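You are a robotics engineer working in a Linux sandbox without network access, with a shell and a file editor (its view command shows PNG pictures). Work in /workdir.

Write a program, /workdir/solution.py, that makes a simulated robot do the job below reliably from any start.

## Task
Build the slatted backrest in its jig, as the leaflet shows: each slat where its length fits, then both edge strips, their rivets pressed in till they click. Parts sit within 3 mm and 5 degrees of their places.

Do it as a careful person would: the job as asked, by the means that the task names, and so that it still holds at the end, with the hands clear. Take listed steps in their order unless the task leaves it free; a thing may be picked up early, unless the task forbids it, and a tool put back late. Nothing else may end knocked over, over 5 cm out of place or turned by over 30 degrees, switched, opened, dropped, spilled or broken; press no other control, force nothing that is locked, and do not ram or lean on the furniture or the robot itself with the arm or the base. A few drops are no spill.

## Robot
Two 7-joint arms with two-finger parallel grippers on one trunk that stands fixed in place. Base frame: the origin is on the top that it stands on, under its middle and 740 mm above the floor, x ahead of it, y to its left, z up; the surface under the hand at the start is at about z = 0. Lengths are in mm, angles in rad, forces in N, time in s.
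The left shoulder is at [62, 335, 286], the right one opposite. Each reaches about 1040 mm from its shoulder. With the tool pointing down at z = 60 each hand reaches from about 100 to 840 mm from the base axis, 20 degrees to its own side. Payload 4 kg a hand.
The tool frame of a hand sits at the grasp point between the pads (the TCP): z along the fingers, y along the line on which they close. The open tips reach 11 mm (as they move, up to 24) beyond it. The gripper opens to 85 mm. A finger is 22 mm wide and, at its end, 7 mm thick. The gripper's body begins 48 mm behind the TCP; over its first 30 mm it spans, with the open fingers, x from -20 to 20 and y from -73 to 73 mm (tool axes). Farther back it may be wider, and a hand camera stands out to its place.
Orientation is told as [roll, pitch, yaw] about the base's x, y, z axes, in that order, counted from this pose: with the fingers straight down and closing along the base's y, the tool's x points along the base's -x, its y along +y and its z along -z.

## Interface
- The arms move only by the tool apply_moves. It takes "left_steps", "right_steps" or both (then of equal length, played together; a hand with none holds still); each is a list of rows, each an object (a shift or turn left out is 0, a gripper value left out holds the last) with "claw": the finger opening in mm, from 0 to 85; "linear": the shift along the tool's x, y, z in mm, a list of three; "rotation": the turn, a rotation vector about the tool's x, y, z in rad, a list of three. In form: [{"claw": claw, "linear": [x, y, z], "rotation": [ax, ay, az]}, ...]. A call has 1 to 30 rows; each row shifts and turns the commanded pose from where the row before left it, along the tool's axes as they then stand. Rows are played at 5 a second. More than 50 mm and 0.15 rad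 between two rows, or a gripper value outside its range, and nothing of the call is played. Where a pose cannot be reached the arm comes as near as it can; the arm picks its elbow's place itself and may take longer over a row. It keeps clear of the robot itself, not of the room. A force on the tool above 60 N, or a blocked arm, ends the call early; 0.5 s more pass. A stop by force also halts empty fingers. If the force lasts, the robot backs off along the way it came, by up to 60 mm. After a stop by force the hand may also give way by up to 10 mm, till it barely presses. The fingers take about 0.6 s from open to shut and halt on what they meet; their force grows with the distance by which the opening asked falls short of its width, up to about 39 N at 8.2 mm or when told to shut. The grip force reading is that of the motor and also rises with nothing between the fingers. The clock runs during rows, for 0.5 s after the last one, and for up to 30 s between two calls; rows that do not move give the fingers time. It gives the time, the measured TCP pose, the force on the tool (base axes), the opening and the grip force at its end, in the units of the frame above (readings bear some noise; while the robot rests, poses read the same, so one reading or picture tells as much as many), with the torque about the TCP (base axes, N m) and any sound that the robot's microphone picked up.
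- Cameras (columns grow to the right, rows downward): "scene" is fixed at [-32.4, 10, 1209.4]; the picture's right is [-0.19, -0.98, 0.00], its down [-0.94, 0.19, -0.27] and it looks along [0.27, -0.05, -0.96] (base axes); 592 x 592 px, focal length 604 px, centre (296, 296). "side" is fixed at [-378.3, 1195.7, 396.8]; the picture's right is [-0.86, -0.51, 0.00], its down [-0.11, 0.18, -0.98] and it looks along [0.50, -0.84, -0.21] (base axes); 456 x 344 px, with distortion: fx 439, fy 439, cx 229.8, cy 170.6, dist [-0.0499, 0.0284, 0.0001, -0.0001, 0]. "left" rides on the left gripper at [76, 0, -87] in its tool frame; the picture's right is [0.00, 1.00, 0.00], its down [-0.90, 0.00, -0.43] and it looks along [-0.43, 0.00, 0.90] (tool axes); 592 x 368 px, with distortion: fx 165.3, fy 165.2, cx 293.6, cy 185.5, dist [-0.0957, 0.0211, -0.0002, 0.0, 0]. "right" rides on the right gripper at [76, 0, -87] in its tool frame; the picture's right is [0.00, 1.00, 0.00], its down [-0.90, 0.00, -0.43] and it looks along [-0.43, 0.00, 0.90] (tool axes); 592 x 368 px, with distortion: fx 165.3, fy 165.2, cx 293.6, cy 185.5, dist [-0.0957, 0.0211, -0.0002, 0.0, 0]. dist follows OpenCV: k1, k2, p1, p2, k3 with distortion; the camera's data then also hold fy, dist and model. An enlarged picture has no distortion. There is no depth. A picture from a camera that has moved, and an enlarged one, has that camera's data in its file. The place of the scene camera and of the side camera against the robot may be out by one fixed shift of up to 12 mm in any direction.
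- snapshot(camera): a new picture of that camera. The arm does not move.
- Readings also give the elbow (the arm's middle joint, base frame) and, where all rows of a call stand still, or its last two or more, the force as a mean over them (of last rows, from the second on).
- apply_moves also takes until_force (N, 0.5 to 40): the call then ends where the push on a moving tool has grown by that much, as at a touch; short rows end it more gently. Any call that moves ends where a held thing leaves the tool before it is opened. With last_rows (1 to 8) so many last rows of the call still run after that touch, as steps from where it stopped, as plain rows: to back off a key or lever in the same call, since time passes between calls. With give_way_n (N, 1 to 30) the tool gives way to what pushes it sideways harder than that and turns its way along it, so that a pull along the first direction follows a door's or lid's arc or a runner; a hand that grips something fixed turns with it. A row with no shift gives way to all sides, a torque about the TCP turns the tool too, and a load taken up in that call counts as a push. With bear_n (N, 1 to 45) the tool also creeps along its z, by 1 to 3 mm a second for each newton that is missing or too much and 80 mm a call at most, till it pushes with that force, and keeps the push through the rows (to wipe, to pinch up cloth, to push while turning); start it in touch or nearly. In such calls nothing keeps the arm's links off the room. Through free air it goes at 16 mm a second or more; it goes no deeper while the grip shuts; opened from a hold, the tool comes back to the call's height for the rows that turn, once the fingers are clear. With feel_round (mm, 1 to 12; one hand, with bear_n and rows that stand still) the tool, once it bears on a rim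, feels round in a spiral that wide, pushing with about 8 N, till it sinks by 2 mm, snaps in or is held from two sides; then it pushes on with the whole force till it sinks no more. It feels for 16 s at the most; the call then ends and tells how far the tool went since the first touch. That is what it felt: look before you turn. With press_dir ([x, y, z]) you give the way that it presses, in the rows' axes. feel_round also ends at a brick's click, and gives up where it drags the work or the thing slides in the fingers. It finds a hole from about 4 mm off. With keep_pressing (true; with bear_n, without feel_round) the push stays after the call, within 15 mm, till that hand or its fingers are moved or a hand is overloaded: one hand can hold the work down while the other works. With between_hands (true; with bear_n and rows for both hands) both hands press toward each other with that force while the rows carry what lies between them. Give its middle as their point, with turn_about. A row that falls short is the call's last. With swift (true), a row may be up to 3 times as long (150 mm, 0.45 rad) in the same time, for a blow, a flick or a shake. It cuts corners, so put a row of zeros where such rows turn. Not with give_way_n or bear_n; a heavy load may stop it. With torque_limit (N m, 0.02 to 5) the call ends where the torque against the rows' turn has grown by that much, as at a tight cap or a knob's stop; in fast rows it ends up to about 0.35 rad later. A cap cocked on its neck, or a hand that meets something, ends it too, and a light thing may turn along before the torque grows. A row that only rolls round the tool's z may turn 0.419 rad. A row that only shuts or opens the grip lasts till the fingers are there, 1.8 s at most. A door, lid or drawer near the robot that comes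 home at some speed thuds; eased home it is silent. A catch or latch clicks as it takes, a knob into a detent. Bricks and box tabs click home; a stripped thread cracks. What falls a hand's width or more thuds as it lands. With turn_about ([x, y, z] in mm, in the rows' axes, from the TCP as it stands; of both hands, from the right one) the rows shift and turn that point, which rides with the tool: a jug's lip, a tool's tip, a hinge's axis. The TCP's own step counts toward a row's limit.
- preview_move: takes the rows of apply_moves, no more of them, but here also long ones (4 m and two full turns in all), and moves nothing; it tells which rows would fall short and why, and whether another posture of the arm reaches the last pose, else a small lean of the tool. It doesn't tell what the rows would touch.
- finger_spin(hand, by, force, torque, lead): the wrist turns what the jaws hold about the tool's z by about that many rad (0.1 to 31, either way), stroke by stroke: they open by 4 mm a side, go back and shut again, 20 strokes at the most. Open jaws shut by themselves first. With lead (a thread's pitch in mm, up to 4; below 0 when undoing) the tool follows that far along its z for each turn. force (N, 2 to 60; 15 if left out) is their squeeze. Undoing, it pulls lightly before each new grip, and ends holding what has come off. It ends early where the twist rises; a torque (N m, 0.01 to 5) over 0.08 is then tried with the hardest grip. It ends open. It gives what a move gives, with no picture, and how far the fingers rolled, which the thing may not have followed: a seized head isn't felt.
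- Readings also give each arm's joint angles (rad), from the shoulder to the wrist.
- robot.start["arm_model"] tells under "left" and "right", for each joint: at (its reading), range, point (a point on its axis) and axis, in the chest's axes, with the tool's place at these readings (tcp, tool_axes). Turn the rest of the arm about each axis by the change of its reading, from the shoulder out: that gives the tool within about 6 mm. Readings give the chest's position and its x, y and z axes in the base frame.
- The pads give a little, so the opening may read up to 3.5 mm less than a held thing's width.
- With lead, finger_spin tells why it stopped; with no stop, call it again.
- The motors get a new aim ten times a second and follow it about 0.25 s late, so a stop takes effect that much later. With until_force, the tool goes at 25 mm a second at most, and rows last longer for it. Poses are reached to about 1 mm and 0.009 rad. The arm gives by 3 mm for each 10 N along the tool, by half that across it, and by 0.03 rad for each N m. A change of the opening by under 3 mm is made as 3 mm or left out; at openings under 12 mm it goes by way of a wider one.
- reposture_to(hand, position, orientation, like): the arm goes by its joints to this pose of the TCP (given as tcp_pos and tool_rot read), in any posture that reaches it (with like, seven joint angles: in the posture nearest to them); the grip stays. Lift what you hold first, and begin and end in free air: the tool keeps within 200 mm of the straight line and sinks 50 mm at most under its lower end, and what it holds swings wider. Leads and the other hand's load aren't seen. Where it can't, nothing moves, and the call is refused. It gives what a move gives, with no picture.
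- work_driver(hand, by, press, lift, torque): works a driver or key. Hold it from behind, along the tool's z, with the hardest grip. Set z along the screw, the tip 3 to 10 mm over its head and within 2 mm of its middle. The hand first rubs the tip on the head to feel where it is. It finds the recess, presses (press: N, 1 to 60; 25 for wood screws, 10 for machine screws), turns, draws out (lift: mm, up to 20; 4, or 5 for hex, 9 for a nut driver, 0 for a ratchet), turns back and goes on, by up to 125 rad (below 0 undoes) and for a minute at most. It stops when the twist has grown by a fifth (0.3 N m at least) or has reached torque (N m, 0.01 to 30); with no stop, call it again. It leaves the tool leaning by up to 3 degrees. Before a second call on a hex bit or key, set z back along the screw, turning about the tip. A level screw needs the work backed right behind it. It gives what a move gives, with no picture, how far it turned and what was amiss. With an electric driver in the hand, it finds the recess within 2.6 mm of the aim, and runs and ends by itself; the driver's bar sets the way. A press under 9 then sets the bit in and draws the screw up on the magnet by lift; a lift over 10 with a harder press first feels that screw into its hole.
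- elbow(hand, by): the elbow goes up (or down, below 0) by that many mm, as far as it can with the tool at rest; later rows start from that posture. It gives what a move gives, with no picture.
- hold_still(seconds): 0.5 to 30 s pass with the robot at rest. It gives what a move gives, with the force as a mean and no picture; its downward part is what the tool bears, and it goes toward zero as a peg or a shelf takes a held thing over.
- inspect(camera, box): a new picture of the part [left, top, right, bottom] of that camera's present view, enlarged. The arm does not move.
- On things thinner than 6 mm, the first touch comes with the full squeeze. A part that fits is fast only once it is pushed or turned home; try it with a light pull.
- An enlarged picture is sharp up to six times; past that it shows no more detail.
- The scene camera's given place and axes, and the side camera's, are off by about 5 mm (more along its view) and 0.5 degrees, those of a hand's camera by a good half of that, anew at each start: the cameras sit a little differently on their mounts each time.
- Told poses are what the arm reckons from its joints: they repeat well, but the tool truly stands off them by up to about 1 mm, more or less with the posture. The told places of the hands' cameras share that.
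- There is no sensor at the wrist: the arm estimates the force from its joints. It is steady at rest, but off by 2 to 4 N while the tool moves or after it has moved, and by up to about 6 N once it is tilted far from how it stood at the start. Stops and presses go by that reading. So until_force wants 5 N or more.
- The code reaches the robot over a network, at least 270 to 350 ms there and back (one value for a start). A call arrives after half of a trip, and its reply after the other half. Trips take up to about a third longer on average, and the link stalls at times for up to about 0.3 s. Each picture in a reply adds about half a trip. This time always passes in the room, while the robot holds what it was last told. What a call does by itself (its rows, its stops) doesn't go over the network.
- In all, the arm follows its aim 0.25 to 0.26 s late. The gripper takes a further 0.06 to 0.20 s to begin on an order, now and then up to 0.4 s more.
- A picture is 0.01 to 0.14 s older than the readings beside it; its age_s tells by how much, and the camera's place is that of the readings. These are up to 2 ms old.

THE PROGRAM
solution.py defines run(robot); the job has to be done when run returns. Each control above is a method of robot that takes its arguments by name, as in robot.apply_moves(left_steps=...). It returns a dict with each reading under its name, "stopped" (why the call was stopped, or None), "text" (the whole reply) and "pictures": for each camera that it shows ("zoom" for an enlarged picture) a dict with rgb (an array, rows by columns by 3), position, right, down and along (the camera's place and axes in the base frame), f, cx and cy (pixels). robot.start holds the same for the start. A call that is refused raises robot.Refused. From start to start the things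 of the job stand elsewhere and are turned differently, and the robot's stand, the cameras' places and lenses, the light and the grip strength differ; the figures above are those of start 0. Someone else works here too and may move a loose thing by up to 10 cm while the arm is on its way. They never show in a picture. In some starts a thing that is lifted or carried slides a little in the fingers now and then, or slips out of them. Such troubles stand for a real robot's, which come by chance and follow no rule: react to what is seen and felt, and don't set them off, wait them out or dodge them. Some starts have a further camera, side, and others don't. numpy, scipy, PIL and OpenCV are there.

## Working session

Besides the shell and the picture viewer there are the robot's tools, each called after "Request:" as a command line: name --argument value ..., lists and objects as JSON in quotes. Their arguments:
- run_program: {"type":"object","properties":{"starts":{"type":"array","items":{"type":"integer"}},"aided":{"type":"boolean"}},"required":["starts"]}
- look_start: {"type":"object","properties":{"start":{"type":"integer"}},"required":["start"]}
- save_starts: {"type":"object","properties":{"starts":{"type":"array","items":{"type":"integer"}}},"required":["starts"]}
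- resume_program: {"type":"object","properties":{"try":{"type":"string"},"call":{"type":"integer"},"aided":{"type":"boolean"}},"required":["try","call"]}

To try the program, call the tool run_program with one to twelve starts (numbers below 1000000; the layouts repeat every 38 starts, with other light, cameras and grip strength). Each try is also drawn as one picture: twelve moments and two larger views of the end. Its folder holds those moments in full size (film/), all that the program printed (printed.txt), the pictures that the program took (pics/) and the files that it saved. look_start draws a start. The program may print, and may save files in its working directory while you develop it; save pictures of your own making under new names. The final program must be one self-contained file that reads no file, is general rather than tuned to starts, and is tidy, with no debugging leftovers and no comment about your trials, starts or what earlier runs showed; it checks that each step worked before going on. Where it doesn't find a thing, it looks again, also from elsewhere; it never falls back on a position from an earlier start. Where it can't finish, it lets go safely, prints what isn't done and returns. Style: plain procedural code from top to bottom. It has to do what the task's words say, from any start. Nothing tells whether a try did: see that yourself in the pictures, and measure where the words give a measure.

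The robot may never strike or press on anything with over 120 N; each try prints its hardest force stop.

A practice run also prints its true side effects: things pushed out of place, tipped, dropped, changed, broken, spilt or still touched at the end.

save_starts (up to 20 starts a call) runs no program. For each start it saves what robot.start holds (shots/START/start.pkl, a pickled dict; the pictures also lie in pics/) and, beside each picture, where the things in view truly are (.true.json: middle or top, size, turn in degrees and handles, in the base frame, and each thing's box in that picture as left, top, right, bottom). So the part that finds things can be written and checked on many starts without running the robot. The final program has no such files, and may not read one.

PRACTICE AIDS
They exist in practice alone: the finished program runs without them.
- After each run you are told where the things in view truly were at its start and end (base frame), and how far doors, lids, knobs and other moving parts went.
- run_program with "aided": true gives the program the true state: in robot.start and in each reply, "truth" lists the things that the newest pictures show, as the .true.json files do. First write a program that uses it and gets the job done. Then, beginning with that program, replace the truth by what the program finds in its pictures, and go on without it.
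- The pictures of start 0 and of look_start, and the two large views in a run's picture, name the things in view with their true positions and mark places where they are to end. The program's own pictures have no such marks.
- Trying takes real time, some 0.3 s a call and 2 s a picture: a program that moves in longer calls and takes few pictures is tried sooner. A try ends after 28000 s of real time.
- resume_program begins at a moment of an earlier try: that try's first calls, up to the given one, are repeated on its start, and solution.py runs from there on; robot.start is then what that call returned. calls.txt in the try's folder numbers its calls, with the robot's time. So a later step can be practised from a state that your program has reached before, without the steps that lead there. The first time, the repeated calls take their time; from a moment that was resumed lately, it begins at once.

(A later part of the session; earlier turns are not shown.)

```bash
cd /workdir; cat src/f_seats.py src/z_run.py
```

```text
# -------------------------------------------------------------------------------- slats and strips

def list_seats():
    """The seats of the slats, the strips and the rivets, each with its part's pose in the frame."""
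    def seat(name, shape, local):
        return SimpleNamespace(name=name, shape=shape, local=local, pose=job.frame @ local, clicked=False)

    slats = [seat(f"slat {k + 1}", slat, pose((POCKET_PITCH * (3 - k), 0, -POCKET_DEPTH), np.pi / 2))
             for k, slat in enumerate(SLATS)]
    strips = [seat(f"strip {k + 1}", STRIP, pose((first + second) / 2, heading_of(first - second)))
              for k, (first, second) in enumerate((HOLES[:2], HOLES[2:]))]
    rivets = [seat(f"rivet {k + 1}", RIVET, pose(hole + (STRIP_THICK + HEAD_THICK / 2) * UP, 0, np.pi / 2))
              for k, hole in enumerate(HOLES)]
    return slats, strips, rivets


def sight_bar(hand, shape, guess, goal):
    """Measure a bar and the frame in close pictures of the bar's ends and of those of its goal."""
    pictures = [photograph(hand, np.vstack([bar_end(shape, where, side) for where in (guess, job.frame @ goal)]))
                for side in (-1, 1)]
    roll = 0.02 if job.arm[hand].load is None else 0.002  # A part may slide between the pads, but not roll.
    spread = (2, 1, 1.5, roll, 0.02, 0.01)
    bar = match_ends(pictures, locate(pictures, shape, guess, spread, 3), spread)
    if bar.share < 0.72 or bar.best_end < 0.7:
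        wide = photograph(hand, apply(guess, shape.points))
        rough = locate([wide], shape, guess, (8, 2, 4, roll, 0.1, 0.02), 14)
        bar = max(bar, locate(pictures, shape, rough.pose, spread, 3), key=quality)
    if bar.share < 0.5:
        raise Setback("the part is not seen where it should be")
    return bar.pose, sight_frame(pictures, job.placed + [bar])


def misfit(shape, where, goal):
    """How far a bar's ends lie from those of its goal, at the most: sideways or along, and above them."""
    ends = box((-shape.length / 2, shape.length / 2), [0], [0])
    errors = apply(where, ends) - apply(goal, ends[::int(np.sign(where[:3, 0] @ goal[:3, 0]) or 1)])
    return abs(errors[:, :2]).max(), errors[:, 2].max()


def is_seated(seat, where):
    """Whether a part with some pose in the frame lies in a seat; a rivet may still stand proud."""
    if seat.shape is RIVET:
        offset = (where - seat.local)[:3, 3]
        return norm(offset[:2]) < 4 and offset[2] < 11 and where[2, 0] < -0.93
    aside, above = misfit(seat.shape, where, seat.local)
    # A slat gets that low only in its pockets, while a strip lies freely within the rim.
    return where[2, 2] > 0.99 and (above < 4.5 and aside < 1.5 if seat.shape is STRIP else above < 2.8 and aside < 7)


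def line_up(hand, goal):
    """Steer the bar in the hand straight above its goal; gives how far off it was, and its height above it."""
    arm = job.arm[hand]
    bar, frame = sight_bar(hand, arm.load.shape, arm.tool @ arm.load.pose, goal)
    arm.load.pose, height = inv(arm.tool) @ bar, (inv(frame) @ bar - goal)[2, 3]
    steer(hand, frame @ moved(goal, height * UP) @ inv(arm.load.pose))
    return misfit(arm.load.shape, inv(frame) @ bar, goal)[0], height


def lay_bar(hand, seat, goal):
    """Lower the bar in the hand into its seat, let go of it and check how it lies."""
    arm, shape = job.arm[hand], seat.shape
    _, height = line_up(hand, goal)
    lower(hand, height - (FRAME_RIM if shape is STRIP else POCKET_DEPTH) - 3)
    for shift in [(0, 0, 0), (0, 0, 0), *ring(0.9, 4)]:
        for _ in range(3):
            aside, height = line_up(hand, moved(goal, shift))
            if aside < 1.2:
                break
        above = arm.aim
        touch(hand, height + 5)
        bar, frame = sight_bar(hand, shape, arm.tool @ arm.load.pose, goal)
        arm.load.pose = inv(arm.tool) @ bar
        if is_seated(seat, inv(frame) @ bar):
            break
        slide(hand, moved(above, max(0, arm.aim[2, 3] + 4 - above[2, 3]) * UP))
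    else:
        job.missed_at = seat.pose[:3, 3]
        raise Setback("the part does not go into its seat")
    part = release(hand, 4 if shape is STRIP else 2.5)
    rise(hand, 15, 5)
    part.pose, frame = sight_bar(hand, shape, part.pose, goal)
    if not is_seated(seat, inv(frame) @ part.pose):
        raise Setback("the part does not lie in its seat")
    forget(part)


# ------------------------------------------------------------------------------------------ rivets

def sight_rivet(hand, seat):
    """Measure the rivet in the hand and its hole in one picture; gives the picture and the hole's middle."""
    arm = job.arm[hand]
    strip = min((thing for thing in job.placed if thing.shape is STRIP),
                key=lambda thing: norm(thing.pose[:3, 3] - seat.pose[:3, 3]))
    hole = apply(strip.pose, [np.sign(apply(inv(strip.pose), seat.pose[:3, 3])[0]) * STRIP_HOLE, 0, STRIP_THICK])
    guess = arm.tool @ arm.load.pose
    picture = photograph(hand, np.vstack([apply(guess, RIVET.points), hole + ring(15, 8)]))
    picture.open |= silhouette(picture, RIVET.pieces[1:], guess, 12)
    fits = []
    for slant in (0, 0.25, -0.25, 0.5, -0.5):
        slid = arm.tool @ pose(arm.load.pose[:3, 3], 0, slant) @ pose(-arm.load.pose[:3, 3]) @ arm.load.pose
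        fits.append(locate([picture], RIVET, slid, (1.5, 1.5, 1.5, 1e-6, 0.1, 0.1), 3))
        if fits[-1].share > 0.75:
            break
    rivet = max(fits, key=lambda fit: fit.share)
    if rivet.share < 0.5:
        raise Setback("the rivet does not sit in the fingers as it should")
    arm.load.pose = inv(arm.tool) @ rivet.pose
    seen = locate_near([picture], STRIP, strip.pose, (1.5, 1.5, 0.01, 0.002, 0.002, 0.005), [rivet])
    if min(seen.share, seen.best_end) < 0.4:
        raise Setback("the strip's hole is not seen")
    return picture, apply(seen.pose @ inv(strip.pose), hole)


def probe(hand, tool, floor):
    """Lift the tool a little, move it over the place of a pose and go down to a height or till it touches."""
    arm = job.arm[hand]
    rise(hand, 2.5)
    steer(hand, moved(tool, (arm.tool[2, 3] - tool[2, 3]) * UP))
    touch(hand, arm.aim[2, 3] - floor)


def insert_rivet(hand, seat):
    """Stand the rivet in the hand in its hole. A touch beside the hole shows where its tip truly is."""
    arm, tip = job.arm[hand], np.array([HEAD_THICK / 2 + SHANK, 0, 0])
    for height in (15, 6):
        _, hole = sight_rivet(hand, seat)
        rivet = arm.tool @ arm.load.pose
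        beside = 7 * unit(arm.tool[:3, 1] * [1, 1, 0])
        beside *= np.sign(beside @ (job.frame[:3, 3] - hole))
        upright = nudge(np.r_[0, 0, 0, np.cross(rivet[:3, 0], -UP)])
        steer(hand, pose(hole + beside + height * UP) @ upright @ pose(-apply(rivet, tip)) @ arm.tool)
    if not touch(hand, 12):
        raise Setback("the rivet's tip does not find the strip")
    surface = arm.tool[2, 3]
    for _ in range(4):
        picture, hole = sight_rivet(hand, seat)
        standing = ground_points(picture, project(picture, apply(arm.tool @ arm.load.pose, tip)), hole[2])[0]
        target = moved(arm.tool, hole - standing)
        probe(hand, target, surface - 12)
        if surface - arm.tool[2, 3] > 4.5:
            break
    else:
        raise Setback("the rivet does not go into the strip")
    # Where the two holes are not in line, the rivet draws the strip about till it finds the frame's.
    for shift in FEELING_PLACES:
        if surface - arm.tool[2, 3] > STRIP_THICK + 1:
            break
        probe(hand, moved(target, job.frame[:3, :2] @ shift), surface - 12)
    else:
        raise Setback("the rivet does not go into the frame")
    hole += (arm.tool - target)[:3, 3] * [1, 1, 0]
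    part = release(hand, 8)
    part.pose = pose(hole + 5.5 * UP, 0, np.pi / 2)
    slide(hand, moved(arm.aim, 10 * UP - 15 * arm.aim[:3, 2]), 6)
    lift_clear(hand)
    if fit_in_hole([photograph(hand, hole + ring(25, 4))], hole).share < 0.8:
        raise Setback("the rivet does not stand in its hole")
    forget(part)


def press_rivet(seat):
    """Push a rivet that stands in its hole home with the shut finger tips, till it clicks."""
    top = seat.pose[:3, 3] + (HEAD_THICK / 2 + DOME) * UP
    behind_tips, headings = pose((0, 0, -tip_reach(0))), np.arange(16) * np.pi / 8
    options = [SimpleNamespace(cost=4 * abs(lean), hand=hand, tool=tool_pose(top, heading, lean) @ behind_tips)
               for hand, heading, lean in itertools.product(job.calibrated, headings, (0, 0.18, -0.18, 0.36, -0.36))]
    maps = obstacles(seat)
    job.attempt = push = cheapest(options, lambda option, allowed: pose_cost(option.hand, option.tool, 0, None, maps))
    if push is None:
        raise Setback("no hand reaches the rivet")
    hand, arm = push.hand, job.arm[push.hand]
    set_fingers(hand, 0)
    approach(hand, push.tool)
    clicks = job.clicks
    lower(hand, arm.tool[2, 3] - push.tool[2, 3] - 12)
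    idle = note(job.robot.hold_still(seconds=0.5))[hand + "_contact_force"][2]
    touch(hand, 16)
    for _ in range(20):
        if job.clicks > clicks or arm.force[2] - idle > 49:
            break
        slide(hand, moved(arm.aim, -2 * UP), rest=1)
    slide(hand, moved(arm.aim, (arm.tool[2, 3] - arm.aim[2, 3] + 15) * UP), 6)
    if job.clicks == clicks:
        raise Setback("the rivet did not click")
    seat.clicked = True
# ---------------------------------------------------------------------------------------- the job

def begin(robot):
    """Raise both hands, map the table, find the frame, calibrate the cameras and list the parts."""
    vars(job).update(robot=robot, arm={hand: SimpleNamespace(load=None) for hand in HANDS}, camera={}, table_tone={},
                     mount={hand: np.eye(4) for hand in HANDS}, calibrated=[], frame=None, jig={}, loose=[], placed=[],
                     attempt=None, setbacks=[], missed_at=None, blanks=[], spots=[], parking=False, clicks=0,
                     stands=list(SHOULDER.values()), table=np.zeros((MAP_SIZE[1] // 4, MAP_SIZE[0] // 4), np.uint8),
                     tops=TALL, gauged=[])
    note(robot.start)
    pictures = []
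    for hand in HANDS:
        arm = job.arm[hand]
        arm.aim = arm.tool
        job.camera[hand] = inv(arm.tool) @ told_pose(robot.start["pictures"][hand])
        job.stands.append(arm.tool[:3, 3])
        rise(hand, max(0, 340 - arm.tool[2, 3]), 30)
        pictures.append(photograph(hand))
    map_room(pictures)
    job.frame = find_frame(pictures)
    pictures = []
    for x in (330, 440):
        pictures += scan_table(x, 427)
        job.frame = find_frame(pictures)
        if job.frame is not None:
            break
    else:
        raise Setback("the frame is nowhere to be seen")
    find_parts(pictures)
    map_room([])
    for hand in HANDS[::-1] * 2:
        if hand not in job.calibrated and norm((job.frame[:3, 3] - SHOULDER[hand])[:2]) < 720:
            with contextlib.suppress(Setback):
                calibrate(hand)
    if not job.calibrated:
        raise Setback("no camera could be calibrated")
    job.loose = []
    find_parts(pictures)
    map_room([])


def reposition(thing, maps):
    """Tip a part over or move it, so that it can be gripped for its seat."""
    if push := best_tipping(thing, maps):
        tip_over(thing, push)
    elif grip := best_grip(thing, shifting_grips(thing), maps):
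        take(thing, grip)
        set_down(grip.hand)
    elif all(norm(middle_of(thing) - place) > 60 for place in job.gauged):
        job.gauged.append(middle_of(thing))
        gauge_obstacles(middle_of(thing))
    else:
        thing.ends = 0.0
        job.blanks.append(thing)
        raise Setback("no hand gets a grip on the part")


def fill_seat(seat):
    """Fetch a part for a seat. Put it in, or first bring it into a better position."""
    seat.pose = job.frame @ seat.local
    thing = min(search(seat.shape), key=lambda thing: (thing.shape is not seat.shape,
                                                       norm(middle_of(thing) - seat.pose[:3, 3]) - 300 * thing.share))
    on_frame = norm((middle_of(thing) - job.frame[:3, 3])[:2]) < 150
    if not is_sure(thing) or (thing.shape is not RIVET and (on_frame or not np.allclose(thing.pose[:3, 2], UP))):
        thing = examine(thing)
    if thing.shape is not seat.shape and is_measured(thing):
        job.blanks.append(thing)
        raise Setback("it is another slat")
    if thing.shape is seat.shape and thing.share > 0.6 and is_seated(seat, inv(job.frame) @ thing.pose):
        forget(thing)
        job.placed.append(seat)
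        return
    maps = obstacles(thing)
    grip = best_grip(thing, seating_grips(thing), maps, seat) if is_measured(thing) else None
    if grip is None or grip.total > 6:
        reposition(thing, maps)
        return
    take(thing, grip)
    hand = grip.hand
    job.attempt = seating = best_seating(hand, job.arm[hand].load, seat, maps)
    approach(hand, seating.tool)
    if seat.shape is RIVET:
        insert_rivet(hand, seat)
    else:
        lay_bar(hand, seat, seating.goal)
    seat.pose = job.frame @ seat.local
    job.placed.append(seat)


def review(seats):
    """Look over bars that were put in their seats; those that are seen there no longer count as missing."""
    pictures = look_twice(apply(job.frame, ring(60, 4)), 300, apply(job.frame, frame_outline(-10, 0)))
    frame = sight_frame(pictures, job.placed)
    for seat in seats:
        fit = locate(pictures, seat.shape, frame @ seat.local, (2, 2, 2, 0.02, 0.01, 0.01), 3)
        aside, above = misfit(seat.shape, inv(frame) @ fit.pose, seat.local)
        if fit.share < 0.5 or aside > 2.5 or above > 4:
            job.placed = [other for other in job.placed if other is not seat]
            job.missed_at = seat.pose[:3, 3]


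def recover():
    """After a setback: remember the pose that failed, lay down what is held and lift the hands."""
    for hand in HANDS * 3:
        if job.attempt is not None:
            job.setbacks.append(job.attempt)
            job.attempt = None
        with contextlib.suppress(Setback):
            lift_clear(hand)
            if job.arm[hand].load is not None:
                set_down(hand)


def work_through(seats, is_done, step):
    """Repeat a step on the first seat that is not done, with a limited number of tries for each."""
    for seat in seats:
        trouble = "the part could not be gripped well"
        for _ in range(30):
            if is_done(seat):
                break
            job.attempt = None
            try:
                step(seat)
            except Setback as setback:
                trouble = setback
                recover()
        if not is_done(seat):
            raise Setback(f"{seat.name}: {trouble}")


def is_filled(seat):
    return any(thing is seat for thing in job.placed)


def lay_all(seats):
    """Put bars in their seats, and go on only once they are all seen to lie there."""
    for _ in range(3):
        work_through(seats, is_filled, fill_seat)
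        with contextlib.suppress(Setback):
            review(seats)
        if all(map(is_filled, seats)):
            job.loose = [thing for thing in job.loose if thing.shape.colour != seats[0].shape.colour]
            return
    raise Setback("the parts do not stay in their seats")


def stand_clear(hand):
    """Lay down on the spot what the hand may still hold, and take the hand well away from the work."""
    arm = job.arm[hand]
    with contextlib.suppress(Setback):
        if arm.load is not None:
            lower(hand, arm.tool[2, 3])
            release(hand, 8)
    with contextlib.suppress(Setback):
        lift_clear(hand)
        if arm.tool[2, 3] < 200:
            rise(hand, 80)
            for tool in parking_places(hand)[:1]:
                travel(hand, tool)


def run(robot):
    slats = strips = rivets = []
    try:
        begin(robot)
        slats, strips, rivets = list_seats()
        lay_all(slats)
        lay_all(strips)
        work_through(rivets, is_filled, fill_seat)
        job.loose = []
        work_through(rivets, lambda seat: seat.clicked, press_rivet)
        print("The backrest is built.")
    except Exception as trouble:
        undone = [seat.name for seat in slats + strips if not is_filled(seat)]
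        undone += [seat.name for seat in rivets if not seat.clicked]
        print(f"The backrest is not finished ({trouble}). Not done: {', '.join(undone) or 'all of it'}.")
    for hand in HANDS:
        stand_clear(hand)
```

```bash
cd /workdir; cat src/c_vision.py; cat dev/off.py; cat dev/hooks.py
```

```text
# ------------------------------------------------------------------------------------- pictures

def told_pose(shot):
    told = pose(shot["position"])
    told[:3, :3] = Rotation.from_matrix(np.c_[shot["right"], shot["down"], shot["along"]]).as_matrix()
    return told


def view_of(picture):
    """The pose that takes base coordinates to camera coordinates."""
    return inv(picture.told @ job.mount[picture.hand])


def pixels(picture, points):
    """Picture places of points in camera coordinates."""
    return picture.centre + picture.f * points[..., :2] / np.maximum(points[..., 2:], 1.0)


def project(picture, points):
    return pixels(picture, apply(view_of(picture), points))


def ground_points(picture, places, z):
    """Where the rays through picture places come down to the height z."""
    camera = inv(view_of(picture))
    rays = np.c_[(np.atleast_2d(places) - picture.centre) / picture.f, np.ones(np.size(places) // 2)] @ camera[:3, :3].T
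    return camera[:3, 3] + rays * ((z - camera[2, 3]) / np.minimum(rays[:, 2], -0.05))[:, None]


def sample(image, places, smooth=True):
    """Image values at an array of picture places; 0 outside the image."""
    grid = np.clip(places, -9999, 9999).astype(np.float32)
    return cv2.remap(image, grid[..., 0], grid[..., 1], cv2.INTER_LINEAR if smooth else cv2.INTER_NEAREST)


def fill(mask, corners, value=1):
    hull = cv2.convexHull(np.round(8 * np.clip(corners, -9999, 9999)).astype(np.int32))
    return cv2.fillConvexPoly(mask, hull, value, shift=3)


def silhouette(picture, pieces, where, grow=0):
    mask = np.zeros(picture.rgb.shape[:2], np.uint8)
    view = view_of(picture) @ where
    for piece in pieces:
        points = apply(view, piece)
        if points[:, 2].min() > 1:
            fill(mask, pixels(picture, points))
    return cv2.dilate(mask, disc(grow))


def disc(radius):
    size = 2 * int(round(radius)) + 1
    return cv2.getStructuringElement(cv2.MORPH_ELLIPSE, (size, size))


def tones(rgb):
    """Per pixel: lack of green, warmth and brightness, as logarithms."""
    red, green, blue = np.moveaxis(np.log(cv2.GaussianBlur(rgb, (0, 0), 1.0) + 2), -1, 0)
    return np.dstack([red + blue - 2 * green, red - blue, green])


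def table_tone(rgb):
    """The commonest greenish tone of a wide picture."""
    values = tones(rgb).reshape(-1, 3)
    values = values[(values[:, 2] > 3.7) & (values[:, 2] < 5.45)]
    values = values[values[:, 0] < np.percentile(values[:, 0], 15) + 0.1]
    return np.median(values, 0)


def colour_maps(rgb, table):
    """How much each pixel looks like each kind of thing (0 to 1). A strip is blue, but in glare only just."""
    grey, warm, light = np.moveaxis(tones(rgb) - table.astype(np.float32), -1, 0)

    def above(values, level, width):
        return np.clip(0.5 + (values - level) / width, 0, 1)

    strip, wood = above(-warm, 0.40, 0.2), above(warm, 0.38, 0.2)
    neutral = above(grey, 0.17, 0.12) * (1 - strip) * (1 - wood)
    backdrop = ((neutral < 0.3) & (light > -1.0)).astype(np.float32)
    level = cv2.blur(light * backdrop, (121, 121)) / (cv2.blur(backdrop, (121, 121)) + 0.02)
    bright = above(light - level, -0.28, 0.2)
    dark = np.maximum(neutral * (1 - bright), above(level - light, 1.0, 0.3))
    bare = above(-abs(grey), -0.13, 0.06) * above(-abs(warm), -0.22, 0.1)
    return {"table": bare * (1 - dark), "wood": wood * (1 - dark), "blue": strip * (1 - dark),
            "strip": above(-warm, 0.14, 0.2), "grey": neutral, "slat": neutral * bright, "dark": dark}


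def develop(hand, shot, tool, opening):
    """Turn a picture of the robot's into one with camera pose, colour maps and the mask of what is in view."""
    picture = SimpleNamespace(hand=hand, rgb=np.asarray(shot["rgb"], np.float32), told=told_pose(shot), tool=tool,
                              f=shot["f"], centre=np.array([shot["cx"], shot["cy"]]) - 0.5, opening=opening)
    if hand not in job.table_tone:
        job.table_tone[hand] = table_tone(picture.rgb)
    picture.colours = colour_maps(picture.rgb, job.table_tone[hand])
    margin = picture.f * (0.004 if hand in job.calibrated else 0.05)
    picture.open = 1 - silhouette(picture, gripper_pieces(opening), tool, margin + 1)
    picture.open[:4] = picture.open[-4:] = picture.open[:, :4] = picture.open[:, -4:] = 0
    return picture


# ------------------------------------------------------------------------------ fitting outlines

def visible_edges(picture, shape, view, mask):
    """The shape's edge samples that can be seen: points, picture places, outward normals, lip flags."""
    edges = shape.edges
    rays = inv(view)[:3, 3] - edges[:, :3]
    first, second = (edges[:, 6:9] * rays).sum(1) > 0, (edges[:, 9:12] * rays).sum(1) > 0
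    lip = edges[:, 12] > 0
    edges = edges[np.where(lip, first, first & ~second if shape is FRAME else first != second)]
    points = apply(view, edges[:, :3])
    places = pixels(picture, points)
    along = pixels(picture, apply(view, edges[:, :3] + 0.1 * edges[:, 3:6])) - places
    normals = unit(along[:, ::-1] * [1, -1])
    outward = np.where(edges[:, 12:] > 0, edges[:, 9:12], edges[:, 6:9] + edges[:, 9:12])
    outward = pixels(picture, apply(view, edges[:, :3] + 0.1 * outward)) - places
    normals *= np.where((normals * outward).sum(1) < 0, -1, 1)[:, None]
    keep = points[:, 2] > 20
    for strip in same_colour(STRIP, job.placed) if shape is RIVET else ():
        keep &= (abs(apply(inv(view_of(picture) @ strip.pose), points)) > STRIP.points.max(0) + [0, 0, 0.5]).any(1)
    if keep.any():
        keep &= sample(mask, places[None], False)[0] > 0
        if shape.colour in ("slat", "strip") or shape is RIVET:
            own = silhouette(picture, shape.pieces, inv(view_of(picture)) @ view)
            keep &= (sample(own, (places + 2.0 * normals)[None], False)[0] == 0) | (edges[:, 12] > 0)
    return edges[keep, :3], places[keep], normals[keep], edges[keep, 12] > 0


def find_edges(picture, colour, places, normals, lip, reach):
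    """How far along its normal each edge lies from its expected place, and whether it is a clear one."""
    steps = np.arange(-np.ceil(reach) - 4, np.ceil(reach) + 4.1, 0.5)
    lines = places[:, None] + steps[None, :, None] * normals[:, None]
    along = (normals[:, ::-1] * [1, -1])[:, None]
    profile = sum(sample(picture.rgb, lines + k * along) for k in (-1, 0, 1)) / 3
    slope = 2 * ndimage.gaussian_filter1d(profile, 1.6, axis=1, order=1)
    strength = np.where(lip[:, None], -slope.sum(2) / np.sqrt(3), norm(slope, axis=2))
    member = sample(picture.colours[colour], lines)
    leaving = np.where(lip[:, None], 1, np.clip(np.roll(member, 5, 1) - np.roll(member, -5, 1), 0, 1))
    if colour == "dark":
        leaving = np.maximum(leaving, 0.5 * (slope.sum(2) > 0))
    peak = (strength >= np.roll(strength, 1, 1)) & (strength > np.roll(strength, -1, 1)) & (abs(steps) <= reach)
    height, width = picture.open.shape
    peak &= ((lines > 2) & (lines < [width - 3, height - 3])).all(2)
    score = peak * np.sqrt(np.maximum(strength, 0)) * (0.15 + leaving) * np.exp(-0.5 * (steps / reach) ** 2)
    rows, best = np.arange(len(places)), np.clip(score.argmax(1), 1, len(steps) - 2)
    before, top, after = (strength[rows, best + k] for k in (-1, 0, 1))
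    offsets = steps[best] + 0.25 * np.clip((before - after) / np.minimum(before - 2 * top + after, -1e-6), -1, 1)
    clear = (score[rows, best] > 0) & (top > 2.0)
    return offsets, clear * (0.25 + 0.75 * leaving[rows, best])


def fit_outlines(sights, spread, reaches, changes=0.0):
    """Find the small changes that lay outlines on their pictures.

    A sight is (picture, shape, mask, view), where view(changes) takes the shape to the camera.
    spread is each change's expected size, and reaches the search width of each round in mm.
    Gives the changes, the outline's visible points and whether each of them lies on an edge.
    """
    spread = np.asarray(spread, float)
    changes = changes + np.zeros(len(spread))
    for reach_mm in reaches:
        matrix, pull = np.diag(spread ** -2.0), -changes / spread ** 2
        seen, hits = [np.zeros((0, 3))], [np.zeros(0, bool)]
        for picture, shape, mask, view in sights:
            points, places, normals, lip = visible_edges(picture, shape, view(changes), mask)
            if len(points) < 5:
                continue
            scale = picture.f / np.median(apply(view(changes), points)[:, 2])
            reach = max(2.0, reach_mm * scale)
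            offsets, trust = find_edges(picture, shape.colour, places, normals, lip, reach)
            if shape is FRAME and reach_mm > 1.3:
                trust[lip] = 0  # Shadows in the pockets look like their lips, so the rim comes first.
            slopes = np.array([((pixels(picture, apply(view(changes + step), points)) - places) * normals).sum(1)
                               for step in np.diag(spread * 1e-3)]).T / (spread * 1e-3)
            weights = trust / (1 + (offsets / (0.35 * reach)) ** 2) ** 2 / max(1.0, 0.4 * reach) ** 2
            matrix += slopes.T @ (slopes * weights[:, None])
            pull += slopes.T @ (weights * offsets)
            seen.append(points)
            hits.append((trust > 0.4) & (abs(offsets) < max(1.2, 0.5 * scale)))
        changes += np.linalg.solve(matrix, pull)
    return changes, np.vstack(seen), np.concatenate(hits)


def locate(pictures, shape, guess, spread, reach, hidden_by=()):
    """Refine a shape's pose. spread: shifts and turns about its own axes and, for a slat, its stretch.

    A picture from a second place may be a little off against the first.
    The result's share is the part of the outline that lies on edges; ends is the same for a bar's poorer end.
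    """
    def view(picture):
        apart = norm(picture.told[:3, 3] - pictures[0].told[:3, 3]) > 5
        return lambda changes: (view_of(picture) @ moved(guess, apart * changes[7:]) @ nudge(changes)
                                @ np.diag([1 + changes[6], 1, 1, 1]))

    sights = [(picture, shape, uncovered(picture, hidden_by), view(picture)) for picture in pictures]
    reaches = [*np.geomspace(reach, 0.6, 3 + int(2 * np.log(reach / 0.6))), 0.6]
    changes, points, hits = fit_outlines(sights, (*spread, 1e-6)[:7] + (0.3, 0.3, 0.3), reaches)
    end_begins = shape.points[:, 0].max() - np.where(abs(points[:, 1]) < 4, 15, 1.5)
    ends = [side * points[:, 0] > end_begins for side in (-1, 1)]
    ends = [1.0 if shape is RIVET else hits[end].sum() / max(end.sum(), 4) for end in ends]
    return SimpleNamespace(shape=shape, pose=guess @ nudge(changes), stretch=1 + changes[6], hits=hits.sum(),
                           share=hits.sum() / max(len(hits), 20), ends=min(ends), best_end=max(ends))


def locate_near(pictures, shape, guess, spread, hidden_by=()):
    """Locate a shape that may lie some millimetres beside a guess, as when another camera has measured it."""
    fits = []
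    for shift in (0 * UP, *ring(2.5, 6), *ring(5, 10)):
        fits.append(locate(pictures, shape, moved(guess, shift), spread, 3, hidden_by))
        if min(fits[-1].share, fits[-1].best_end) > 0.85:
            break
    return max(fits, key=lambda fit: fit.share + 0.5 * fit.best_end)


def match_ends(pictures, fit, spread, hidden_by=()):
    """A bar's fit with just one end on an edge may be stuck on a shadow; try it further along for a sure one."""
    if fit.ends > 0.5:
        return fit
    others = (locate(pictures, fit.shape, fit.pose @ pose((shift, 0, 0)), spread, 3, hidden_by)
              for shift in (-4, 4, -8, 8))
    return next(filter(is_sure, others), fit)


def same_colour(shape, things):
    return [thing for thing in things if thing.shape.colour == shape.colour]


def uncovered(picture, things):
    """The mask of the pixels that show neither the hand nor one of the things."""
    mask = picture.open
    for thing in things:
        mask = mask & (1 - silhouette(picture, thing.shape.pieces, thing.pose, 1 + picture.f / 150))
    return mask


def photograph(hand, points=None, margin=6):
    """An enlarged picture of some points of the room, or the whole view without distortion."""
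    arm, lens = job.arm[hand], job.robot.start["pictures"][hand]
    size = np.array(lens["rgb"].shape[1::-1], float)
    low, high = np.zeros(2), size
    if points is not None:
        rays = apply(inv(arm.tool @ job.camera[hand] @ job.mount[hand]), np.atleast_2d(points))
        rays = np.clip(rays[:, :2] / np.maximum(rays[:, 2:], 1), -2, 2)
        square = (rays ** 2).sum(1, keepdims=True)
        distortion = 1 + lens["dist"][0] * square + lens["dist"][1] * square ** 2
        places = lens["f"] * rays * distortion + [lens["cx"], lens["cy"]]
        half = size / 2 * np.clip(((np.ptp(places, axis=0) + 2 * margin) / size).max(), 1 / 6, 1)
        centre = np.clip((places.min(0) + places.max(0)) / 2, half, size - half)
        low, high = centre - half, centre + half
    reply = note(job.robot.inspect(camera=hand, box=np.r_[low, high].tolist()))
    return develop(hand, reply["pictures"]["zoom"], arm.tool, arm.opening)
import pickle,sys,glob
for f in sorted(glob.glob('/workdir/src/?_*.py')): exec(compile(open(f).read(),f,'exec'))
np.set_printoptions(precision=2,suppress=True,linewidth=170)
job.mount={h:np.eye(4) for h in HANDS}; job.table_tone={}; job.calibrated=set()
def rundir(run): return (glob.glob(f'/workdir/runs/{run}')+glob.glob(f'/workdir/runs/{run}*'))[0]
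def pic(run,n):
    p=pickle.load(open(f'{rundir(run)}/p{n:03d}.pkl','rb')); p['rgb']=cv2.imdecode(p['png'],1)[...,::-1]; h=p['hand']
    job.mount[h]=p['mount']; job.table_tone[h]=p['tone']
    (job.calibrated.add if p['cal'] else job.calibrated.discard)(h)
    r=develop(h,p,p['tool'],p['opening']); r.n=n; return r
def overlay(pic,items=(),hand=False):
    im=(255*(pic.rgb/255.)**0.7).astype(np.uint8).copy()
    if hand: cv2.drawContours(im,cv2.findContours(pic.open.copy(),cv2.RETR_LIST,cv2.CHAIN_APPROX_NONE)[0],-1,(255,255,0),1)
    for sh,T in items:
        _,uv,n,lip=visible_edges(pic,sh,view_of(pic)@T,pic.open)
        for (u,v),l in zip(uv,lip): cv2.circle(im,(int(u*16),int(v*16)),10,(255,0,255) if l else (255,0,0),-1,cv2.LINE_AA,4)
    cv2.putText(im,str(getattr(pic,'n','')),(4,18),0,0.6,(255,255,0),2)
    return im
def classes(pic):
    c=pic.colours; return np.clip(sum(c[k][...,None]*np.array(v) for k,v in dict(table=(0,140,0),wood=(200,130,30),strip=(0,200,255),slat=(255,255,255),dark=(120,0,120)).items()),0,255).astype(np.uint8)
def show(L,n=3,name='a',k=1.0):
    H=max(x.shape[0] for x in L); W=max(x.shape[1] for x in L)
    L=[np.pad(x,((0,H-x.shape[0]),(0,W-x.shape[1]),(0,0))) for x in L]; n=min(n,len(L)); L=L+[L[0]*0]*(-len(L)%n)
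    im=np.vstack([np.hstack(L[i:i+n]) for i in range(0,len(L),n)])
    if k!=1: im=cv2.resize(im,None,fx=k,fy=k,interpolation=cv2.INTER_AREA)
    cv2.imwrite(f'/workdir/view/{name}.png',im[...,::-1])
def desc(T): return np.r_[T[:3,3],np.degrees(Rotation.from_matrix(T[:3,:3]).as_euler('ZYX'))]
import re,json
def shape_named(n): return RIVET if n=='rivet' else STRIP if n=='strip' else SLATS[int(n[4])]
def name_of(sh): return 'rivet' if sh is RIVET else 'strip' if sh is STRIP else f'slat{[s is sh for s in SLATS].index(True)}'
def state(run,n=None):
    fs=sorted(glob.glob(rundir(run)+'/state*.pkl')); fs=[f for f in fs if n is None or int(f[-7:-4])<=n]
    d=pickle.load(open(fs[-1],'rb'))
    vars(job).update(table=d['table'],stands=d['stands'],frame=d['frame'],mount=d['mount'],table_tone=d['tone'],camera=d['camera'],calibrated=set(d['calibrated']),
        loose=[SimpleNamespace(shape=shape_named(a),pose=b) for a,b in d['loose']],placed=[SimpleNamespace(shape=shape_named(a),pose=b) for a,b in d['placed']],setbacks=[],missed_at=None,parking=False)
    map_room([]); return d
def pics(run,ns,keep=True):
    m,c=dict(job.mount),set(job.calibrated); P=[pic(run,n) for n in ns]
    if keep: job.mount,job.calibrated=m,c
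    return P
def survey_ns(run):
    t=open(rundir(run)+'/log.txt').read(); t=t[:t.index('  part')]; return [int(x) for x in re.findall(r'pic (\d+)',t)]
def truth(s):
    T={}
    for f in sorted(glob.glob(f'/workdir/shots/{s%38}/pics/*.true.json')):
        for t in json.load(open(f))['things']:
            if 'centre' in t: T[(t['name'],tuple(np.round(t['centre'])))]=t
    return list(T.values())
def load(run,call=None):
    fs=sorted(glob.glob(rundir(run)+'/job*.pkl')); fs=[f for f in fs if call is None or int(f[-8:-4])<=call]
    d=pickle.load(open(fs[-1],'rb')); job.tops=TALL; job.gauged=[]; vars(job).update(d); job.calibrated=set(d['calibrated']); job.attempt=None
    job.loose=[SimpleNamespace(**dict(x,shape=shape_named(x['shape']))) for x in d['loose']]
    job.blanks=[SimpleNamespace(**dict(x,shape=shape_named(x['shape']))) for x in d['blanks'] if isinstance(x,dict)]
    seats=sum(list_seats(),[]); job.placed=[s for s in seats if s.name in d['placed']]; map_room([]); job.seats=seats
    return d
def jigs(run):
    job.jig={}
    for h,v in re.findall(r'calibrated (\w+) .*frame \[(.*)\]',open(rundir(run)+'/log.txt').read()):
        v=np.array(v.split(),float); job.jig[h]=pose(v[:3],*np.radians(v[3:]))
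def load_pic(run,n):
    fs=[f for f in sorted(glob.glob(rundir(run)+'/job*.pkl'))]; best=None
    for f in fs:
        if pickle.load(open(f,'rb'))['n']<=n: best=f
    d=load(run,int(best[-8:-4])); jigs(run); return d
# ---- development hooks (not part of the final program)
import pickle as _pk, time as _time
np.set_printoptions(precision=2, suppress=True, linewidth=190)
_log = open('log.txt', 'a'); _n = [0]
def log(*a):
    print(*a, file=_log, flush=True)
def desc(T): return np.r_[T[:3, 3], np.degrees(Rotation.from_matrix(T[:3, :3]).as_euler('ZYX'))]
_develop = develop
def develop(hand, shot, tool, opening):
    p = _develop(hand, shot, tool, opening); p.n = _n[0]; _n[0] += 1
    ok, jpg = cv2.imencode('.png', shot['rgb'][..., ::-1])
    _pk.dump(dict({k: v for k, v in shot.items() if k != 'rgb'}, png=jpg, hand=hand, tool=tool, opening=opening, mount=job.mount[hand],
                  tone=job.table_tone[hand], cal=hand in job.calibrated), open(f'p{p.n:03d}.pkl', 'wb'))
    return p
_note = note
def note(reply):
    _note(reply); job.now = reply.get('time_s', getattr(job, 'now', 0))
    extra = [l for l in reply.get('text', '').split('\n') if l and not l.startswith(('stops so far', 'left_', 'right_', 'chest', 'time', 'right joints', 'left joints', 'zoom'))]
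    if extra and 'zoom' not in reply.get('pictures', {}): log('   reply', job.now, extra)
    return reply
def _wrap(name, after=None):
    f = globals()[name]
    def g(*a, **k):
        t = _time.process_time()
        try: r = f(*a, **k)
        except Setback as e:
            log('!!', name, 'Setback:', e, 'pic', _n[0], 't', job.now); raise
        if after: after(r, _time.process_time() - t, *a, **k)
        return r
    globals()[name] = g
def _name(sh): return 'rivet' if sh is RIVET else 'strip' if sh is STRIP else 'frame' if sh is FRAME else f'slat{[s is sh for s in SLATS].index(True)}'
def _parts(r, t, *a, **k):
    for x in job.loose: log('  part', _name(x.shape), desc(x.pose), round(getattr(x, 'share', -1), 2), round(getattr(x, 'ends', -1), 2))
    _save()
def _save():
    cv2.imwrite('room.png', np.clip(np.maximum(height_map(0), 0)[::2, ::2] ** 0.5 * 12, 0, 255).astype(np.uint8))
    _pk.dump(dict(table=job.table, stands=job.stands, frame=job.frame, mount=job.mount, tone=job.table_tone, camera=job.camera, calibrated=job.calibrated,
                  loose=[(_name(x.shape), x.pose) for x in job.loose], placed=[(_name(x.shape), x.pose) for x in job.placed],
                  lens={h: {k: v for k, v in job.robot.start['pictures'][h].items()} for h in HANDS}), open(f'state{_n[0]:03d}.pkl', 'wb'))
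_wrap('find_parts', _parts)
_wrap('find_frame', lambda r, t, *a: log('frame', None if r is None else desc(r), round(t, 1)))
_wrap('calibrate', lambda r, t, h: log('calibrated', h, desc(job.mount[h]), 'frame', desc(job.frame)))
_wrap('look', lambda r, t, *a, **k: log(' look', r.hand, 'pic', r.n, desc(r.tool), job.arm[r.hand].joints, 'cpu', round(t, 1), 't', job.now))
_wrap('plan', lambda r, t, h, *a: (r is None or len(r) > 1 or t > 1) and log('  plan', h, r and [desc(x[0]).round() for x in r], round(t, 1)))
_wrap('travel')
def _fmt(o): return None if o is None else f"{o.hand} cost {o.cost:.1f}/{o.total:.1f} {desc(o.tool)} open {getattr(o,'opening',0):.0f}"
_locate = locate
def locate(pictures, shape, guess, spread, reach, hidden_by=()):
    r = _locate(pictures, shape, guess, spread, reach, hidden_by)
    _fits.append(([p.n for p in pictures], _name(shape), guess, r.pose, r.share, r.ends))
    if getattr(job, 'verbose', 0) and shape is not FRAME: log('    fit', _name(shape), 'pics', [p.n for p in pictures], desc(r.pose), 'moved', desc(inv(guess) @ r.pose), f'{r.share:.2f}/{r.ends:.2f}')
    return r
_fits = []
def _verbose(name, level):
    f = globals()[name]
    def g(*a, **k):
        old, job.verbose = getattr(job, 'verbose', 0), level
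        try: return f(*a, **k)
        finally: job.verbose = old
    globals()[name] = g
for _f in ('review', 'look_again', 'sight_bar', 'sight_rivet', 'insert_rivet'): _verbose(_f, 1)
_verbose('locate_near', 0)
_wrap('locate_near', lambda r, t, p, sh, g, *a: log('    fit', _name(sh), 'pics', [x.n for x in p], desc(r.pose), 'moved', desc(inv(g) @ r.pose), f'{r.share:.2f}/{r.best_end:.2f}'))
_wrap('examine', lambda r, t, x: log('examined', _name(r.shape), desc(r.pose), f'{r.share:.2f}/{r.ends:.2f}', 'cpu', round(t, 1)))
_wrap('take', lambda r, t, x, g: log('took', _name(x.shape), _fmt(g), 'width', job.arm[g.hand].opening, job.arm[g.hand].squeeze, 't', job.now))
_wrap('set_down', lambda r, t, h: log('set down', _fmt(job.attempt), desc(job.loose[-1].pose), 'cpu', round(t, 1), 't', job.now))
_wrap('misfit', lambda r, t, sh, a, b: log('   misfit', np.array(r), desc(inv(b) @ a)))
_wrap('touch', lambda r, t, h, d: log('   touch', r, job.arm[h].tool[:3, 3], job.arm[h].force))
_wrap('press_rivet', lambda r, t, s: log('pressed', s.name, _fmt(job.attempt), 't', job.now))
_wrap('review', lambda r, t, s: log('reviewed', [x.name for x in s if not is_filled(x)]))
_wrap('sight_frame', lambda r, t, *a: log('   frame', desc(r), round(t, 1)))
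_press = press_rivet
def press_rivet(seat):
    log('== press', seat.name, 'pic', _n[0], 'call', _calls[0], 't', job.now); _snap()
    try: _press(seat)
    except Setback as e:
        log('!!!!', seat.name, e); _events.append(f'press {seat.name}: {e}')
        if sum(e.startswith('press') for e in _events) > 5: raise _Abort()
        raise
_fill = fill_seat
def fill_seat(seat):
    if sum(e.startswith(seat.name) for e in _events) >= 7 or _calls[0] > 1300: raise _Abort()
    log('==', seat.name, 'pic', _n[0], 'call', _calls[0], 't', job.now); _snap()
    try: _fill(seat)
    except Setback as e:
        log('!!!!', seat.name, e, 'pic', _n[0], 't', job.now); _events.append(f'{seat.name}: {e}'); raise
_events = []; _calls = [0]
class _Abort(Exception): pass
def _snap():
    _save(); _pk.dump(_fits, open('fits.pkl', 'wb'))
    d = {k: v for k, v in vars(job).items() if k not in ('robot', 'room', 'room_for_links', 'attempt', 'loose', 'placed', 'setbacks', 'blanks')}
    d.update(blanks=[dict(vars(x), shape=_name(x.shape)) for x in job.blanks], loose=[dict(vars(x), shape=_name(x.shape)) for x in job.loose], placed=[x.name for x in job.placed],
             setbacks=[SimpleNamespace(hand=x.hand, tool=x.tool) for x in job.setbacks], lens=job.robot.start['pictures'], n=_n[0])
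    _pk.dump(d, open(f'job{_calls[0]:04d}.pkl', 'wb'))
class _Count:
    def __init__(s, r): s.__dict__['r'] = r
    def __getattr__(s, k):
        v = getattr(s.r, k)
        if k in ('start', 'Refused'): return v
        def g(*a, **kw):
            _calls[0] += 1
            try: return v(*a, **kw)
            except s.r.Refused as e: _calls[0] -= 1; log('   refused', k, str(e)[:200]); raise
        return g
_run = run
def run(robot):
    t = _time.time()
    try: _run(_Count(robot))
    except _Abort: print('ABORTED')
    finally:
        _snap(); print('events', '; '.join(e.replace('the part ', '').replace(' out of the fingers', '')[:40] for e in _events), 'clicks', job.clicks, round(_time.time() - t), 's real', round(_time.process_time()), 'cpu')
_wrap('tip_over', lambda r, t, x, p: log('tipped', desc(x.pose), _fmt(p), 't', job.now))
_wrap('gauge_obstacles', lambda r, t, p: log('gauged', p, 't', job.now))
_slide = slide
def slide(hand, target, step=15.0, rest=0, **options):
    r = _slide(hand, target, step, rest, **options)
    if 'bear_n' in options: log('   bear', job.arm[hand].tool[:3, 3], job.arm[hand].force)
    return r
```

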